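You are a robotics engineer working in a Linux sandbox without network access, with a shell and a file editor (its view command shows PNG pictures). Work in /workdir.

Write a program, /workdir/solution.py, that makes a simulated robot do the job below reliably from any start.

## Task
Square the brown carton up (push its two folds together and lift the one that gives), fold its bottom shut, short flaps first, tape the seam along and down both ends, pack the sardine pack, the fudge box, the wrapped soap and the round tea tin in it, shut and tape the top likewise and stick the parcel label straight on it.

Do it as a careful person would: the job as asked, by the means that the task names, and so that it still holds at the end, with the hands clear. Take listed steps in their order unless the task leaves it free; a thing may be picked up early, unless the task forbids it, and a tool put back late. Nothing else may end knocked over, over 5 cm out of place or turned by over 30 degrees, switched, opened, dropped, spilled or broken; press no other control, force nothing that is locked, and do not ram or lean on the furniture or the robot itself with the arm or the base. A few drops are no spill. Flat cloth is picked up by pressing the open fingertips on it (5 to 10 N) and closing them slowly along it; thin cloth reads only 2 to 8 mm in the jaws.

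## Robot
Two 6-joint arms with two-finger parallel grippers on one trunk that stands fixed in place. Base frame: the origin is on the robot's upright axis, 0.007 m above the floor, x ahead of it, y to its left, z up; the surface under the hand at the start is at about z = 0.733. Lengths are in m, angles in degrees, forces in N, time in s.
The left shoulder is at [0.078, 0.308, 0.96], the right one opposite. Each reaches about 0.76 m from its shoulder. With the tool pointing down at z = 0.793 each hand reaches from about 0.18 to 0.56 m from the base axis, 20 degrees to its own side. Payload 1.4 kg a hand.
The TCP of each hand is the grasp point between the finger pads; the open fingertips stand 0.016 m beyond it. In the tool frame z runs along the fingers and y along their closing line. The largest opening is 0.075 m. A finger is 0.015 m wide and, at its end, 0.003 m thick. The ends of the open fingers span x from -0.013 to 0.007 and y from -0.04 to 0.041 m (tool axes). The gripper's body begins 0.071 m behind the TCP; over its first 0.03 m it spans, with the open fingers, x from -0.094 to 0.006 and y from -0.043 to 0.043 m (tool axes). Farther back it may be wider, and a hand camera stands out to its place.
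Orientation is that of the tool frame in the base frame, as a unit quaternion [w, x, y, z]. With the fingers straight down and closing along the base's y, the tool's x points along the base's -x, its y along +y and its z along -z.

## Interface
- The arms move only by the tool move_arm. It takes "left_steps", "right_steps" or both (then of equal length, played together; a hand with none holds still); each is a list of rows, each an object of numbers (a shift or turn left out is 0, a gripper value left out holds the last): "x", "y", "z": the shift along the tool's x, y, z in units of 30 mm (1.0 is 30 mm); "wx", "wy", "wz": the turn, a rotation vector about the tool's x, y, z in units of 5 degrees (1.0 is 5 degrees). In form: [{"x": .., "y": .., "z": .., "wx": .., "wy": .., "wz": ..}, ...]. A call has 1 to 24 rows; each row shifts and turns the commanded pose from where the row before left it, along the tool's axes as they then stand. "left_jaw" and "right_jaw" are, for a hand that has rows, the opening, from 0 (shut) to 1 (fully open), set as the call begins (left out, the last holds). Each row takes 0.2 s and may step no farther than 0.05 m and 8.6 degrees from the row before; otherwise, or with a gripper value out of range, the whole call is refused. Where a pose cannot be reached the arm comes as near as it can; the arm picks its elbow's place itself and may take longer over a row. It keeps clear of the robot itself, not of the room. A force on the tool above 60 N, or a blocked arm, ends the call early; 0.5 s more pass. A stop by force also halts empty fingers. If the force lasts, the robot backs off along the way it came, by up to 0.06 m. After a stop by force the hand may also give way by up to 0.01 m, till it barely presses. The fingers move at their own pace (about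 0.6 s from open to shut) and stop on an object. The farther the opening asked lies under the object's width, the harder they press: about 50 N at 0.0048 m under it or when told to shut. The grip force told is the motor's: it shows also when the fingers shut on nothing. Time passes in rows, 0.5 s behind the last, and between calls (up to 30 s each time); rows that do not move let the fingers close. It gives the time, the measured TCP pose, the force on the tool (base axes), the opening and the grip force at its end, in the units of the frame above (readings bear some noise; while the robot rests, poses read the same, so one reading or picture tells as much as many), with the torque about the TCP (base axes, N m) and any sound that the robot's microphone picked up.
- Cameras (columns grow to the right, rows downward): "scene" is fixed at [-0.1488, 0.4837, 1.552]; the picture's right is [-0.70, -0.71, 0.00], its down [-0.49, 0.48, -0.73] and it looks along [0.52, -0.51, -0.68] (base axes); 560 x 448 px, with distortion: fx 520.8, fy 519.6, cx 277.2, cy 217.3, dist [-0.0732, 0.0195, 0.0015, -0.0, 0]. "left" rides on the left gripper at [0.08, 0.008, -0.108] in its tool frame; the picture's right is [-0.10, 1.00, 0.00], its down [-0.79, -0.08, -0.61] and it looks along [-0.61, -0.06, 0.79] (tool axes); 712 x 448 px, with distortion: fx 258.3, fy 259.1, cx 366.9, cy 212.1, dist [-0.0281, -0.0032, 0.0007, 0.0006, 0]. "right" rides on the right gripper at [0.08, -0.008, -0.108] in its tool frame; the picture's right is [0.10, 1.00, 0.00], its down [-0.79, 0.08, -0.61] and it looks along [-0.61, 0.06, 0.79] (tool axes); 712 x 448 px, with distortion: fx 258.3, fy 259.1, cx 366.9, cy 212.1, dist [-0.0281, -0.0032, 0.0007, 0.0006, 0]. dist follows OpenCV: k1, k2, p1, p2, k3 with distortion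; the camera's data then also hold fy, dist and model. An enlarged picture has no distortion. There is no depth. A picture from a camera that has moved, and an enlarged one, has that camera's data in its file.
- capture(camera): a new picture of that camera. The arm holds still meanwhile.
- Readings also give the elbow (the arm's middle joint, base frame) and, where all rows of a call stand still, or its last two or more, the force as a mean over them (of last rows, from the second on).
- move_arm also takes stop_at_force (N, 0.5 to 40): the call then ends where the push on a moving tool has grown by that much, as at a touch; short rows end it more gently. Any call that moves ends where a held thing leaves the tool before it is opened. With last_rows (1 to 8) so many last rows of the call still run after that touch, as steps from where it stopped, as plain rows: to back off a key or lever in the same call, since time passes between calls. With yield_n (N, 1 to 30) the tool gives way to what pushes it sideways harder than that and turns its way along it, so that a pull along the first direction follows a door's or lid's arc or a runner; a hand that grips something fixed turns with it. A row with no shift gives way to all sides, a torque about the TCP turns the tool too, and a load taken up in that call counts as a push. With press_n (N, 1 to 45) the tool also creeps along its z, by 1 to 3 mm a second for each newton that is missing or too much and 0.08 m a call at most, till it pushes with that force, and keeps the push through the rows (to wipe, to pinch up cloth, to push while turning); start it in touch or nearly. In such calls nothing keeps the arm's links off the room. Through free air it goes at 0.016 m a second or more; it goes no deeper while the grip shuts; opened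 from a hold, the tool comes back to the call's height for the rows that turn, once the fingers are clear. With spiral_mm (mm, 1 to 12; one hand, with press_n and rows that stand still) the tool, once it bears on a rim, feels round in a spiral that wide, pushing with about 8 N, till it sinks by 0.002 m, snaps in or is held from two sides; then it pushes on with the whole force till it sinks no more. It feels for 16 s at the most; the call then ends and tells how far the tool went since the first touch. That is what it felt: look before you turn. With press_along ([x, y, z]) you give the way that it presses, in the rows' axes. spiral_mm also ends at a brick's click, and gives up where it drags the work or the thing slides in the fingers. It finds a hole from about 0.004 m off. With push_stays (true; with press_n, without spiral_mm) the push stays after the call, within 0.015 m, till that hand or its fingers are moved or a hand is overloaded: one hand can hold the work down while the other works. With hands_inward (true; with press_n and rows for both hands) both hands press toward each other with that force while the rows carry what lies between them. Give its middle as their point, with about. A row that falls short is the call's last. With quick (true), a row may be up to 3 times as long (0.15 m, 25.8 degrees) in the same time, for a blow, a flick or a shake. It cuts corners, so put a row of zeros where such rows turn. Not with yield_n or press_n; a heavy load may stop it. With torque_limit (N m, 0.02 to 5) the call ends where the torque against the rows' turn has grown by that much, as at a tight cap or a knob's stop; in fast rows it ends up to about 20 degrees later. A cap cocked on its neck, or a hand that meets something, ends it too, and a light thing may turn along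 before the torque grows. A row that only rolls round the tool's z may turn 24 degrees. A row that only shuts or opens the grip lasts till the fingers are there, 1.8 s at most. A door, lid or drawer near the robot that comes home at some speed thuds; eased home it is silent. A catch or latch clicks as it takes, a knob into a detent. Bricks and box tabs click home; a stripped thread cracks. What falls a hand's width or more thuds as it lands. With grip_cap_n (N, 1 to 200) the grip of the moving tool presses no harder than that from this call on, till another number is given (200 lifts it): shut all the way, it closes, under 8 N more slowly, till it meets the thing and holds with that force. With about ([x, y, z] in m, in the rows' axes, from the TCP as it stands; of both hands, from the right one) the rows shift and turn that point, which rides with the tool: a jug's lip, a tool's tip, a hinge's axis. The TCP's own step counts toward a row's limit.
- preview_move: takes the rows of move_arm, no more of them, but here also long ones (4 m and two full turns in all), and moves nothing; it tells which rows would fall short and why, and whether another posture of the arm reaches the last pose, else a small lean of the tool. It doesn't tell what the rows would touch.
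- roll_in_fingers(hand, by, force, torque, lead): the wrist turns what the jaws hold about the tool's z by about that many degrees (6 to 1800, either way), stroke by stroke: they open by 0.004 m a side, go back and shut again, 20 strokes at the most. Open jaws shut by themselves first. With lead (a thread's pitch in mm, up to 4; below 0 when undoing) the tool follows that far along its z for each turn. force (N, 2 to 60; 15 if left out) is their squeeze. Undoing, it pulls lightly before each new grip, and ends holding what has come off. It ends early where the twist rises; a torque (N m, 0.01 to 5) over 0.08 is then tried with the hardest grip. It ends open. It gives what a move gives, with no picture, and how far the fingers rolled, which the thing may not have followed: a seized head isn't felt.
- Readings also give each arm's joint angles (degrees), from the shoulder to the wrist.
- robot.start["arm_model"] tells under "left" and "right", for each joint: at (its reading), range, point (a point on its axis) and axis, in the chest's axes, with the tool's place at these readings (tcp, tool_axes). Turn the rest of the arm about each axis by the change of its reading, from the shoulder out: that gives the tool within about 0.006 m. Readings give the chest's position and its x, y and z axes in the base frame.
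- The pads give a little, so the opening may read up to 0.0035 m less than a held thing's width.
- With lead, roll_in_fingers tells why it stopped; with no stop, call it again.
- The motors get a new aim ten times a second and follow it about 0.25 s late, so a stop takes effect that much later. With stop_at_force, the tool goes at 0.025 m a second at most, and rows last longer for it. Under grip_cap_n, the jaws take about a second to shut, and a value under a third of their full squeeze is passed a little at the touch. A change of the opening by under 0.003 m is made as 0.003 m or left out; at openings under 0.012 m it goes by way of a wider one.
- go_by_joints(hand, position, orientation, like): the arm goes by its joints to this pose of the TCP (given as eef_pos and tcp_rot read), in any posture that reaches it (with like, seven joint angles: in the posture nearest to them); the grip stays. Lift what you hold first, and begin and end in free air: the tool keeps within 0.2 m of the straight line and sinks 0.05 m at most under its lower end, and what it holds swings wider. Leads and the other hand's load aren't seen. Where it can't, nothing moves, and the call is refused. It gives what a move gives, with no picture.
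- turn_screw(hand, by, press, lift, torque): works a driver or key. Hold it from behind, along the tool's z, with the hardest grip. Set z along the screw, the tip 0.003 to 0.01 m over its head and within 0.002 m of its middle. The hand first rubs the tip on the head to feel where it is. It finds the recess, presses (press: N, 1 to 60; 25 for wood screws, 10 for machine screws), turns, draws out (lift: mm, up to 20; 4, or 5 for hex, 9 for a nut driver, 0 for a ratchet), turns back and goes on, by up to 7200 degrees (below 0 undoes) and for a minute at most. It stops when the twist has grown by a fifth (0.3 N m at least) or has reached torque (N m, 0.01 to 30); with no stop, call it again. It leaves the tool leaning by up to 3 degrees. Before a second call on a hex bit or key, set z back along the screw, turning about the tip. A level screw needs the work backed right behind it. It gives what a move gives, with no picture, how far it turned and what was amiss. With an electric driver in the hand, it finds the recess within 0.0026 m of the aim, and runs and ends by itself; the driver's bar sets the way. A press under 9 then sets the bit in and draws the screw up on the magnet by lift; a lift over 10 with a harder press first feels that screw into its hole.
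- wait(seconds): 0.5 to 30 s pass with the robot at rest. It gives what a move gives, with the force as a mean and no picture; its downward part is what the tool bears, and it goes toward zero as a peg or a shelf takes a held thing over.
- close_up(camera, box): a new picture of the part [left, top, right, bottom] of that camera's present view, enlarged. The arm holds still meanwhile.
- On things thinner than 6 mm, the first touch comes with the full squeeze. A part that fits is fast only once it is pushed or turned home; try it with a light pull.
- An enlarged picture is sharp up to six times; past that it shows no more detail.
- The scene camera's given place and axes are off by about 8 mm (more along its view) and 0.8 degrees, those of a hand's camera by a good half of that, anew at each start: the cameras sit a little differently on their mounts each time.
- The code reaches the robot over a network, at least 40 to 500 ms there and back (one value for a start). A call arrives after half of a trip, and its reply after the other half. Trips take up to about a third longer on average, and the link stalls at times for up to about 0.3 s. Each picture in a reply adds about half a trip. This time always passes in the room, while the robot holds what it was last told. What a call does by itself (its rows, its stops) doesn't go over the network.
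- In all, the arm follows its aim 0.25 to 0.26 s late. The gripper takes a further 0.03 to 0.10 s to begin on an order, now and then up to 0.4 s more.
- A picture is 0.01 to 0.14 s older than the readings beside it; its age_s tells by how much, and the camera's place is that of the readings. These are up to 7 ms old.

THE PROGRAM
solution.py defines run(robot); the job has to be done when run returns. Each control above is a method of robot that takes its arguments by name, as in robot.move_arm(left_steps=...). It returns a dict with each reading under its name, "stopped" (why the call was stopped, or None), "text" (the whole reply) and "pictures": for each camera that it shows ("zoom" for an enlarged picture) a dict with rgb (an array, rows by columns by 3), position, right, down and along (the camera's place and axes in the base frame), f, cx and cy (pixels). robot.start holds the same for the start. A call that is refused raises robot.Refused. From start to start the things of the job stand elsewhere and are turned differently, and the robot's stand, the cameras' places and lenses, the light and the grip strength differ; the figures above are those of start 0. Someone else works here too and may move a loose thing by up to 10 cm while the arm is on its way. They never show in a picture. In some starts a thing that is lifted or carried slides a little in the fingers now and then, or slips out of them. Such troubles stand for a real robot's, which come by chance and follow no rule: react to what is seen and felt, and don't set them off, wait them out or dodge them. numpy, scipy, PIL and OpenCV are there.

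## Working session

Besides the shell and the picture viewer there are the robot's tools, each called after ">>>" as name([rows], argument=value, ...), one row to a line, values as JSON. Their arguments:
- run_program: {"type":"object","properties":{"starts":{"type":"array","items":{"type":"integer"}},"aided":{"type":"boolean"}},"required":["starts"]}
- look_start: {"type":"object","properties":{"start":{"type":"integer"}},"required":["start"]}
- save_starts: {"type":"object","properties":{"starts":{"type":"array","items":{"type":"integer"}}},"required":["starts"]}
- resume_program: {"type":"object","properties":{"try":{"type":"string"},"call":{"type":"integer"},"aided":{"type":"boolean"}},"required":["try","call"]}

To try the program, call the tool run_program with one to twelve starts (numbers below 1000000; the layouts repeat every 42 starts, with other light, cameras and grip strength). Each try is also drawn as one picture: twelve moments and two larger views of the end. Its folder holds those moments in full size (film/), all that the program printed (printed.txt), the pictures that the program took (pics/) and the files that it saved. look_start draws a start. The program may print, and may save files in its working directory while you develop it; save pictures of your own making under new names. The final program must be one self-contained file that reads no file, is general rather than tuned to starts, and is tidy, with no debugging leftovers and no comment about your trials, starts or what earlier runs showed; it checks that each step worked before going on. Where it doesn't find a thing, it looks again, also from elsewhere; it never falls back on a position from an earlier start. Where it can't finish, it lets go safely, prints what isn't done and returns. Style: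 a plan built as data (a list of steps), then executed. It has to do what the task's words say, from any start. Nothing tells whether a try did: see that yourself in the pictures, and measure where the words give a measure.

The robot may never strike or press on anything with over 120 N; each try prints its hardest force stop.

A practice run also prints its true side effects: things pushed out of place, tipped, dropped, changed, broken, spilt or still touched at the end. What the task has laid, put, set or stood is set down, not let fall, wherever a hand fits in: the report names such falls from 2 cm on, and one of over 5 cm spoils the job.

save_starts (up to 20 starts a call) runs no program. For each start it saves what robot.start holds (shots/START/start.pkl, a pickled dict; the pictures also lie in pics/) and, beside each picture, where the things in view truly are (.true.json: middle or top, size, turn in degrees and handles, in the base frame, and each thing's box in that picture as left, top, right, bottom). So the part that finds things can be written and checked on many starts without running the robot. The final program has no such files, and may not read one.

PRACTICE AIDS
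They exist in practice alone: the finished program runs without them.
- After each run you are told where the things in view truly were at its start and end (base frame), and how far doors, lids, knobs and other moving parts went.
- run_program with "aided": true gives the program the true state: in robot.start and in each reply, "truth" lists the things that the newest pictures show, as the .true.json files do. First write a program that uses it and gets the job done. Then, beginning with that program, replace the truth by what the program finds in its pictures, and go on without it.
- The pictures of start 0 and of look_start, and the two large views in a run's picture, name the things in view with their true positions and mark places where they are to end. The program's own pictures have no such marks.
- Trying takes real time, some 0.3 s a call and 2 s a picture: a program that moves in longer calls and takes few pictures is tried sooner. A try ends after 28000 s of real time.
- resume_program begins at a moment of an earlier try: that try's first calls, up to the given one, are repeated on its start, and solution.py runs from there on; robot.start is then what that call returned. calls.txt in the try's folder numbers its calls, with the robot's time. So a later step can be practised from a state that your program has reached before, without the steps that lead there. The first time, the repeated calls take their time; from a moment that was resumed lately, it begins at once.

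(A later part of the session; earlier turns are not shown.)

```bash
cd /workdir && wc -l p/*.py && cat p/packer.py && cat p/mover.py
```

```text
   120 p/arms.py
   229 p/closer.py
   306 p/former.py
   118 p/geometry.py
   189 p/handler.py
    78 p/harness.py
    89 p/labeller.py
   113 p/models.py
   142 p/mover.py
    70 p/packer.py
   191 p/planner.py
   212 p/rig.py
   250 p/sight.py
   134 p/survey.py
   153 p/taper.py
    19 p/trace_dev.py
    97 p/turner.py
  2510 total
from taper import *

# ---------------------------------------------------------------- packing

# How high the floor inside the carton lies, and where in each quarter of it a good goes.
FLOOR, QUARTER = 0.0075, (0.05, 0.037)


class Packer(Taper):
    """Lays the goods side by side in the carton."""

    def watch_packed(self, free=SIDES):
        """Look at the carton. What is packed has gone with it."""
        carton = self.watch(free=free)
        self.things.update({name: thing._replace(pose=carton.pose @ thing.pose) for name, thing in self.packed.items()})
        return carton

    def look_inside(self, name):
        """Look down into the carton, and note the good as packed if it shows there."""
        floor = ground(self.carton.pose, self.table + FLOOR)
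        poses = viewpoints("right", floor[:3, 3], (0.36, 0.4), (80, 88))
        self.go("right", self.choose("right", [Stage(poses, OPEN, self.solids(), other=self.joints("left"))], stay=0.3).poses[0], OPEN)
        views, area = self.look(["right"]), np.repeat(floor[:2, 3], 2) + [-0.12, 0.12, -0.12, 0.12]
        ways = [way._replace(form=self.things[name].form) for way in stances(name, self.table + FLOOR)]
        seen = search(name, views, ways, area, self.blockers(name), lift=0.003, form=[0.02])
        peek("seen", self, name, views, seen)  #D
        inside = seen.thing._replace(pose=inv(self.carton.pose) @ seen.thing.pose)
        if seen.score > SEEN and (np.abs(inside.pose[:2, 3]) < [LENGTH / 2, WIDTH / 2]).all():
            log("   packed", name, mm(inside.pose[:3, 3]), wrap(heading(inside.pose[:3, 0]), 180))  #D
            self.things[name], self.packed[name] = seen.thing, inside

    def packing(self, name, half):
        """The errand of laying a good with these half sizes in a free quarter of the carton."""
        along, across, end, row, yaw, lean = grid((0.038, 0.047, 0.056), (0.034, 0.039), (-1, 1), (-1, 1), (0, 180), (8, 14)).T
        goals = ground(self.carton.pose, self.table + FLOOR + half[2]) @ pose(np.c_[end * along, row * across, half[1] * np.radians(lean)], rot(X, row * lean) @ rot(Z, yaw))
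        costs = self.crowding(goals, [Solid(pose(), half)], self.solids(name), 0.014, 1) + (((np.c_[along, across] - QUARTER) / [0.02, 0.008]) ** 2).sum(1) + lean / 30
        return Errand(name, *grips_on(half), goals[costs < costs.min() + 3], costs[costs < costs.min() + 3] - costs.min(), HEIGHT + FLAP + 0.025)

    def pack(self, attempt, name):
        """Lay a good in the carton. One that is out of the right hand's reach is first brought nearer."""
        self.watch_packed()
        if attempt and not self.load["right"].name:
            self.look_inside(name)
        if name in self.packed:
            return self.forget_packed()
        if not self.load["right"].name:
            self.review()
            errand = self.packing(name, level_frames(name, self.things[name])[1])
            cost = self.pick_plan("right", errand)[0]
            log("   pack", name, cost)  #D
            if cost > 2 * FAIR:
                self.shift_aside(name, handy=5)
                self.step_back()
            self.take(errand, ["right"])
        half = level_frames(name, self.load["right"].thing._replace(pose=self.load["right"].grip @ self.load["right"].thing.pose))[1]
        for _ in range(3):
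            carton, choice = self.carton, self.put_plan("right", self.packing(name, half))
            self.make_way(choice)
            self.come_to([choice], [None])
            self.check_held("right")
            if gap(self.watch_packed(free=()).pose, carton.pose)[0] < 0.01:
                break
        self.put("right", self.packing(name, half))
        self.look_inside(name)
        if name not in self.packed:
            raise Failed(f"the {name} does not show in the carton")
        self.forget_packed()

    def forget_packed(self):
        self.things = {name: thing for name, thing in self.things.items() if name not in self.packed}
from handler import *

# ---------------------------------------------------------------- picking and placing the goods

SOFT_GRIP = 5

# Where the jaws take the gun's handle, in the gun's frame.
GUN_HOLD = pose([-0.186, 0.031, 0])

# A thing to be moved: the grips that will do and the level frames where it may end, each with their costs, and the height to come from.
Errand = namedtuple("Errand", "name grips prefer goals costs rise")


def level_frames(name, thing):
    """Frames where a thing is held, with z up and y along a way in which the jaws may close on it; and its half sizes in them."""
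    if name == "tape gun":
        return (thing.pose @ GUN_HOLD)[None], np.array([0.06, 0.011, 0.029])
    solid = shape(name, thing)[0]
    up = int(np.abs(solid.pose[2, :3]).argmax())
    across, along = sorted(set(range(3)) - {up}, key=lambda k: solid.half[k])
    yaws = np.arange(0, 360, 20) if solid.sides > 4 and up == 2 else heading(solid.pose[:3, along]) + np.array([0, 180])
    return pose(solid.pose[:3, 3], rot(Z, yaws)), solid.half[[along, across, up]]


def grips_on(half):
    """Tool poses in the level frame of a thing with these half sizes, and what each costs."""
    tilt, off = grid(range(-48, 49, 6), (0, -0.25, 0.25) if half[0] > 0.03 else [0]).T
    turns = rot(Y, 180 + tilt)
    height = np.maximum(half[2] - 0.022, 0.005 - half[2] + 0.008 * np.abs(turns[:, 2]).sum(1))
    return tip_at(np.outer(off * half[0], X) + np.outer(height, Z) + 0.008 * turns[:, :, 2], turns), (tilt / 45) ** 2 + np.abs(off)


class Mover(Handler):
    """Moves the goods from place to place."""

    def close_look(self, side, name):
        """Find a thing afresh in a hand's camera and the scene's. Gives whether it lies about where it was."""
        thing = self.things[name]
        views = self.look((side, "scene"), corners(shape(name, thing)).mean(0) + 0.15 * grid((-1, 1), (-1, 1), [0]))
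        seen = self.find_near(name, views)
        peek("seen", self, name, views, seen)  #D
        if seen.score < SEEN:
            self.things[name] = self.hunt(name)
            return False
        slip = offset(views[0].eye, seen.fit.eyes[0])
        near = apply(views[0].eye @ inv(nudge(0.6 * slip)) @ inv(views[0].eye), seen.thing.pose[:3, 3])
        self.things[name] = seen.thing._replace(pose=pose(np.r_[near[:2], seen.thing.pose[2, 3]], seen.thing.pose[:3, :3]))
        return astray(name, thing, seen.thing) < 0.012

    def pick_plan(self, side, errand):
        """The best way for a hand to take a thing so that it can also put it at one of the goals, if there are any."""
        name, grips, prefer = errand[:3]
        frames, half = level_frames(name, self.things[name])
        if errand.goals is not None:
            pairs = (errand.goals @ grips[:, None]).reshape(-1, 4, 4)
            placing = self.rate(side, self.put_stages(errand, pairs, 2 * half[1]), np.add.outer(prefer, errand.costs).ravel(), 0, 3)
            prefer = np.minimum(placing.reshape(len(grips), -1).min(1), 99)
        lean, twist = grid((0, -9, 9), (0, -8, 8) if name == "tape gun" else [0]).T
        leans = pose(np.outer(0.0006 * np.abs(lean), Z), rot(Z, twist) @ rot(X, lean))
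        poses = ((frames @ leans[:, None]).reshape(-1, 4, 4) @ grips[:, None]).reshape(-1, 4, 4)
        prefer = np.add.outer(prefer, np.repeat(np.abs(lean) / 6 + np.abs(twist) / 10, len(frames))).ravel()
        opening = min(OPEN, 2 * half[1] + 0.024)
        choice = self.choose(side, [Stage(pose(0.045 * Z) @ poses @ pose(-0.025 * Z), opening, self.solids()), Stage(poses, opening, self.solids(name))], prefer)
        return choice.cost, choice, grips[choice.index // (len(leans) * len(frames))], frames[choice.index % len(frames)], opening

    def put_stages(self, errand, poses, width):
        return [Stage(pose(up * Z) @ poses, width + 0.009, self.solids(errand.name)) for up in (errand.rise, errand.rise / 2, 0)]

    def take(self, errand, sides=SIDES):
        """Pick a thing up with the hand that is best for the errand. Gives that hand."""
        name = errand.name
        for _ in range(4):
            cost, choice, grip, frame, opening = cheapest(self.pick_plan(side, errand) for side in sides)
            log("   pick", name, why(choice))  #D
            side = choice.side
            self.make_way(choice)
            self.come_to([choice], [opening])
            if self.close_look(side, name):
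                break
        else:
            raise Failed(f"the {name} does not stay where it was seen")
        frames, half = level_frames(name, self.things[name])
        found = frames[gap(frames, frame)[1].argmin()]
        goal = found @ inv(frame) @ choice.poses[1]
        self.creep({side: pose(0.034 * Z) @ goal}, 0.002, 2, speed=0.08)
        if not self.creep({side: goal}, 0.003, 2, 4, speed=0.035) and np.linalg.norm(self.lag(side)) > 0.008:
            raise Failed(f"the fingers met something on their way to the {name}")
        if abs(self.grip(side, 0, SOFT_GRIP if name in GOODS else 200) - 2 * half[1]) > 0.011:
            raise Failed(f"the jaws missed the {name}")
        log("   gripped", mm(self.opening(side)), mm(2 * half[1]), self.reply[side + "_gripper_force"])  #D
        self.hold(side, name, self.things[name]._replace(pose=inv(found @ grip) @ self.things[name].pose), grip)
        self.move({side: self.drawn_back(side, goal, 0.07)}, 0.06)
        self.check_held(side)
        return side

    def put_plan(self, side, errand):
        return self.choose(side, self.put_stages(errand, errand.goals @ self.load[side].grip, self.opening(side)), errand.costs)

    def put(self, side, errand):
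        """Set what the hand holds down at the best of the errand's goals."""
        choice, width = self.put_plan(side, errand), self.opening(side)
        log("   put", errand.name, why(choice), mm(errand.goals[choice.index][:3, 3]))  #D
        self.make_way(choice)
        self.come_to([choice], [None])
        for up in (*np.linspace(errand.rise, 0.016, int(errand.rise / 0.035) + 1)[1:], 0):
            if up:
                self.creep({side: pose(up * Z) @ choice.poses[2]}, 0.003, 2, 4, {side: Z}, speed=0.06)
            else:
                self.move({side: choice.poses[2]}, GENTLY, push={side: -2.5 * Z})
            log("     down", mm(up), mm(self.lag(side)), self.effort(side).round())  #D
            if self.lag(side)[2] < -0.016 or self.opening(side) < 0.012:
                self.move({side: choice.poses[0]}, 0.08)
                raise Failed(f"the {errand.name} did not get down to its place")
        self.release(side, width + 0.011)
        self.move({side: choice.poses[1::-1]}, 0.08, grip_cap_n=200)

    def free_spots(self, name, thing, keep_off=(), handy=1.0):
        """Level frames for a thing on the table, and what each costs for lack of room and for being far from the right arm."""
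        half = level_frames(name, thing)[1]
        x, y, yaw = grid(np.arange(0.2, 0.6, 0.025), np.arange(-0.6, 0.45, 0.025), range(0, 180, 45)).T
        spots = pose(np.c_[x, y, np.full(len(x), self.table + half[2])], rot(Z, yaw))
        left, right = (np.hypot(x - SHOULDER[side][0], y - SHOULDER[side][1]) for side in SIDES)
        own = left if thing.pose[1, 3] > -0.1 else right
        cost = self.crowding(spots, [Solid(pose(), half)], self.solids(name) + list(keep_off), 0.055, 0.01) + 2 * np.hypot(x - thing.pose[0, 3], y - thing.pose[1, 3])
        cost += handy * np.clip((right - 0.42) / 0.04, 0, 1.5) ** 2 + (np.maximum(0, np.abs(own - 0.34) - 0.1) / 0.03) ** 2 + (np.maximum(0, 0.28 - x) / 0.03) ** 2
        best = np.argsort(cost)[:30]
        return np.concatenate([spots[best], spots[best] @ turn(Z, 180)]), np.tile(cost[best] - cost.min(), 2)

    def shift_aside(self, name, keep_off=(), handy=1.0):
        thing = self.things[name]
        errand = Errand(name, *grips_on(level_frames(name, thing)[1]), *self.free_spots(name, thing, keep_off, handy), 0.06)
        side = self.take(errand)
        self.put(side, errand)
        self.close_look(side, name)

    def make_room(self, zone, *keep_off):
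        """Move the goods that reach into a solid out of it."""
        for name in GOODS:
            balls = balls_round(shape(name, self.things[name]), pose())
            if (distance(balls[:, :3], zone) < balls[:, 3]).any():
                self.shift_aside(name, [solid._replace(half=np.subtract(solid.half, 0.02)) for solid in (zone, *keep_off)])
                self.step_back()
```

```bash
cd /workdir && cat p/models.py && cat solution.py && cat t/D5.sh t/map4.py
```

```text
from sight import *

# ---------------------------------------------------------------- the things' shapes

# A thing's form is the list of values that its shape takes besides its pose.
Thing = namedtuple("Thing", "pose form", defaults=((),))

# The carton's frame rides on its front wall: origin in the middle of the squared carton, x along the seam,
# z towards its top. Its form is the corner's angle and those of its eight flaps, inward from straight.
LENGTH, WIDTH, HEIGHT, FLAP, CARD = 0.244, 0.174, 0.101, 0.085, 0.004
WALLS = ("left", "back", "right", "front")
SHORT, LONG = WALLS[::2], WALLS[1::2]
ENDS = {"top": 1, "bottom": -1}
HINGES = ["corner"] + [(wall, end) for end in ENDS for wall in WALLS]

# Colour, usual half sizes and number of sides.
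GOODS = {"sardine pack": ("yellow", (0.052, 0.028, 0.0135), 4), "fudge box": ("purple", (0.05, 0.024, 0.018), 4),
         "wrapped soap": ("pink", (0.0385, 0.0245, 0.014), 4), "tea tin": ("green", (0.0255, 0.0255, 0.0195), 24)}

# The tape gun's frame: origin in the roller, x away from the handle, y towards the roll.
ROLL, HANDLE, GUN_MIDDLE, ROLLER = np.array([-0.1073, 0.0578, 0.002]), np.array([-0.23, 0.031, 0]), np.array([-0.115, 0.045, 0]), 0.013

# The label's frame: x from its free end towards the feeder's back.
LABEL, FEEDER_HEIGHT = (0.057, 0.038, 0.0003), 0.0745


def carton_plates(carton):
    """Walls and flaps, each with x along the crease, y outward and z away from the middle or the crease."""
    B, form = carton
    turns = rot(Z, np.array([-form[0], 0, 180 - form[0], 180]))
    along, across = (LENGTH - CARD) * X / 2, (WIDTH - CARD) * turns[2, :, 0] / 2
    walls = B @ pose(np.array([along, across, -along, -across]) + across - (WIDTH - CARD) * Y / 2, turns) @ pose(CARD / 2 * Y)
    halves, rims = np.tile([WIDTH - CARD, LENGTH - CARD], 2) / 2, np.tile([HEIGHT / 2 - 0.0035, HEIGHT / 2], 2)
    plates = {wall: Solid(W, (half, CARD / 2, rim), "card") for wall, W, half, rim in zip(WALLS, walls, halves, rims)}
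    for (end, s), angles in zip(ENDS.items(), np.reshape(form[1:], (2, 4))):
        poses = walls @ np.diag([s, 1, s, 1]) @ pose(rims[:, None] * Z, rot(X, angles)) @ pose(FLAP / 2 * Z)
        plates.update({(wall, end): Solid(F, (half - 0.002, CARD / 2, FLAP / 2), "card") for wall, F, half in zip(WALLS, poses, halves)})
    return plates


def angle(carton, hinge):
    return carton.form[HINGES.index(hinge)]


def flap_angles(carton, walls, end):
    return np.array([angle(carton, (wall, end)) for wall in walls])


def bent(carton, angles):
    """The carton with other angles at some hinges."""
    return carton._replace(form=np.array([angles.get(hinge, now) for hinge, now in zip(HINGES, carton.form)], float))


def shape(name, thing):
    """The solids that make up a thing."""
    if name == "carton":
        return list(carton_plates(thing).values())
    if name in GOODS:
        colour, half, sides = GOODS[name]
        return [Solid(thing.pose @ pose((thing.form[0] - 1) * half[2] * Z), np.multiply(half, thing.form[0]), colour, sides)]
    return moved(thing.pose, {
        "tape gun": [Solid(pose(ROLL), (0.053, 0.053, 0.024), "orange", 24), Solid(pose(ROLL), (0.0355, 0.0355, 0.026), "blue", 24),
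                     Solid(pose(HANDLE), (0.0635, 0.011, 0.014), "blue"), Solid(pose([-0.022, 0.008, 0]), (0.035, 0.018, 0.027))],
        "feeder": [Solid(pose(), LABEL, "white"), Solid(pose([0.0305, 0, -0.038]), (0.053, 0.059, 0.0365), "dark")],
        "label": [Solid(pose(), LABEL, "white")],
        "leaflet": [Solid(turn(Y, 29.5) @ pose(0.152 * Z), (0.001, 0.212, 0.152), "white"),
                    Solid(turn(Y, 29.5) @ pose([0.045, 0, 0.14]), (0.04, 0.19, 0.13))]}[name])


def stances(name, table):
    """The ways in which a thing may lie on the table, at the base frame's axis."""
    if name == "carton":
        return [Thing(pose((table + (WIDTH + CARD) / 2) * Z, rot(X, 90)), np.array([2.0] + [0] * 8))]
    if name in GOODS:
        half = GOODS[name][1]
        return [Thing(pose((table + half[k]) * Z, R), np.ones(1)) for k, R in ((2, np.eye(3)), (1, rot(X, 90)), (0, rot(Y, 90)))]
    return [Thing(pose((table + {"tape gun": 0.029, "feeder": FEEDER_HEIGHT, "leaflet": -0.007}[name]) * Z))]


Sighting = namedtuple("Sighting", "thing score spread fit")


def refit(name, views, thing, blockers=(), shift=0.015, twist=6.0, lift=0.001, tilt=0.2, form=None, **options):
    """Fit a thing to the views, starting from where it is thought to be."""
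    def placed(v):
        return Thing(pose(thing.pose[:3, 3] + v[:3], expm(np.radians(v[3:6])) @ thing.pose[:3, :3]), v[6:])

    form = np.full(len(thing.form), 0.05) if form is None else form
    spacing = {"carton": 0.012, "leaflet": 0.025}.get(name, 0.006)
    result = fit(views, lambda v: shape(name, placed(v)), np.r_[np.zeros(6), thing.form],
                 np.r_[shift, shift, lift, tilt, tilt, twist, form], blockers, spacing, **options)
    found = placed(result.values)
    score = result.match * min(1, result.count / 30) * min(1, coverage(views, result.eyes, shape(name, found), blockers) / 0.7)
    return Sighting(found, score, result.spread, result)


def search(name, views, ways, area, blockers=(), **options):
    """The best sighting of a thing anywhere in the area."""
    yaws = np.arange(0, 180, 15) if name in GOODS else np.arange(-50, 51, 10) if name == "feeder" else np.arange(0, 360, 10)
    found = []
    for rank, way in enumerate(ways):
        for place in likely_places(views, shape(name, way), area, yaws, 2 if rank else 4):
            seen = refit(name, views, way._replace(pose=place @ way.pose), blockers, **{"twist": 10, **options})
            found.append((seen.score - 0.08 * (rank > 0), seen))
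    return max(found, key=lambda f: f[0])[1]


def search_leaflet(views, table, behind, blockers):
    """The best sighting of the leaflet's stand, which faces the robot from behind the given point."""
    way = stances("leaflet", table)[0].pose
    places = [pose([behind[0] + x, behind[1] + y, 0], rot(Z, yaw)) for x, y, yaw in grid((0.15, 0.23, 0.31, 0.39), (-0.1, 0, 0.1), (-16, 0, 16))]
    return max((refit("leaflet", views, Thing(place @ way), blockers, 0.05, 12, 0.004, spans=(45, 20, 10, 5)) for place in places),
               key=lambda seen: seen.score)
import os; os.environ['OPENBLAS_NUM_THREADS']='1'
import sys; sys.path.insert(0,'/workdir/p')
from labeller import *
import harness
PLAN=[('calibrate',2),('lay_handy',2),('open_up',2),('square',2),('crease_short',2),('fold_short',1,'bottom'),('fold_long',1,'bottom'),('set_handy',2,TAPING),('tape',1,'bottom'),('return_gun',1),('turn_over',1)]+[('pack',1,n) for n in GOODS]+[('set_handy',2,FOLDING),('fold_short',1,'top'),('fold_long',1,'top'),('set_handy',2,TAPING),('tape',1,'top'),('return_gun',1),('take_label',1),('stick_label',1)]
def run(robot):
    j,i=harness.begin(Labeller,robot)
    for k,(name,tries,*a) in enumerate(PLAN):
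        if k<i: continue
        for attempt in range(tries):
            try: getattr(j,name)(attempt,*a); harness.checkpoint(j,k+1,name); break
            except Failed as e:
                log('FAILED',name,e)
                if attempt==tries-1: return
                j.back_off()
/workdir/t/D.sh d5.py "$@" | sed 's/ q \[[^]]*\]//g; s/ pack\b//g; s/ box//g; s/wrapped //g; s/tea //g; s/margin/m/g; s/lack//g'
from dry import *
from labeller import *
j=make(Labeller,9); j.things={'carton':j.carton}; j.aim={k:np.radians([0,20,10,50,0,0]) for k in SIDES}
half=np.array(GOODS['sardine pack'][1])
for x,y in ((.39,-.2),(.43,-.2),(.36,-.15),(.39,-.28)):
  for yaw in (50,70,85,100,116):
    c=resting(Thing(pose([x,y,0],rot(Z,yaw)),np.array([90.]+[0]*4+[90]*4)),j.table); j.things['carton']=c
    e=j.packing('sardine pack',half); pairs=(e.goals@e.grips[:,None]).reshape(-1,4,4)
    loc=np.tile((inv(c.pose)@e.goals)[:,:2,3],(len(e.grips),1)); out=[]
    for a,b in grid((-1,1),(-1,1)):
        m=np.flatnonzero((loc[:,0]*a>0)&(loc[:,1]*b>0)); ch=j.choose('right',j.put_stages(e,pairs[m],2*half[1]),np.add.outer(e.prefer,e.costs).ravel()[m],0)
        g=e.grips[m[ch.index]//len(e.goals)]; w=WHYS[ch.cost]
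        out.append('%.1f(m%d l%.1f t%d u%d)'%(ch.cost,w[3],w[5].max(),np.degrees(np.arcsin(g[0,2])),1000*loc[m[ch.index],0]))
    print(x,y,yaw,*out)
```

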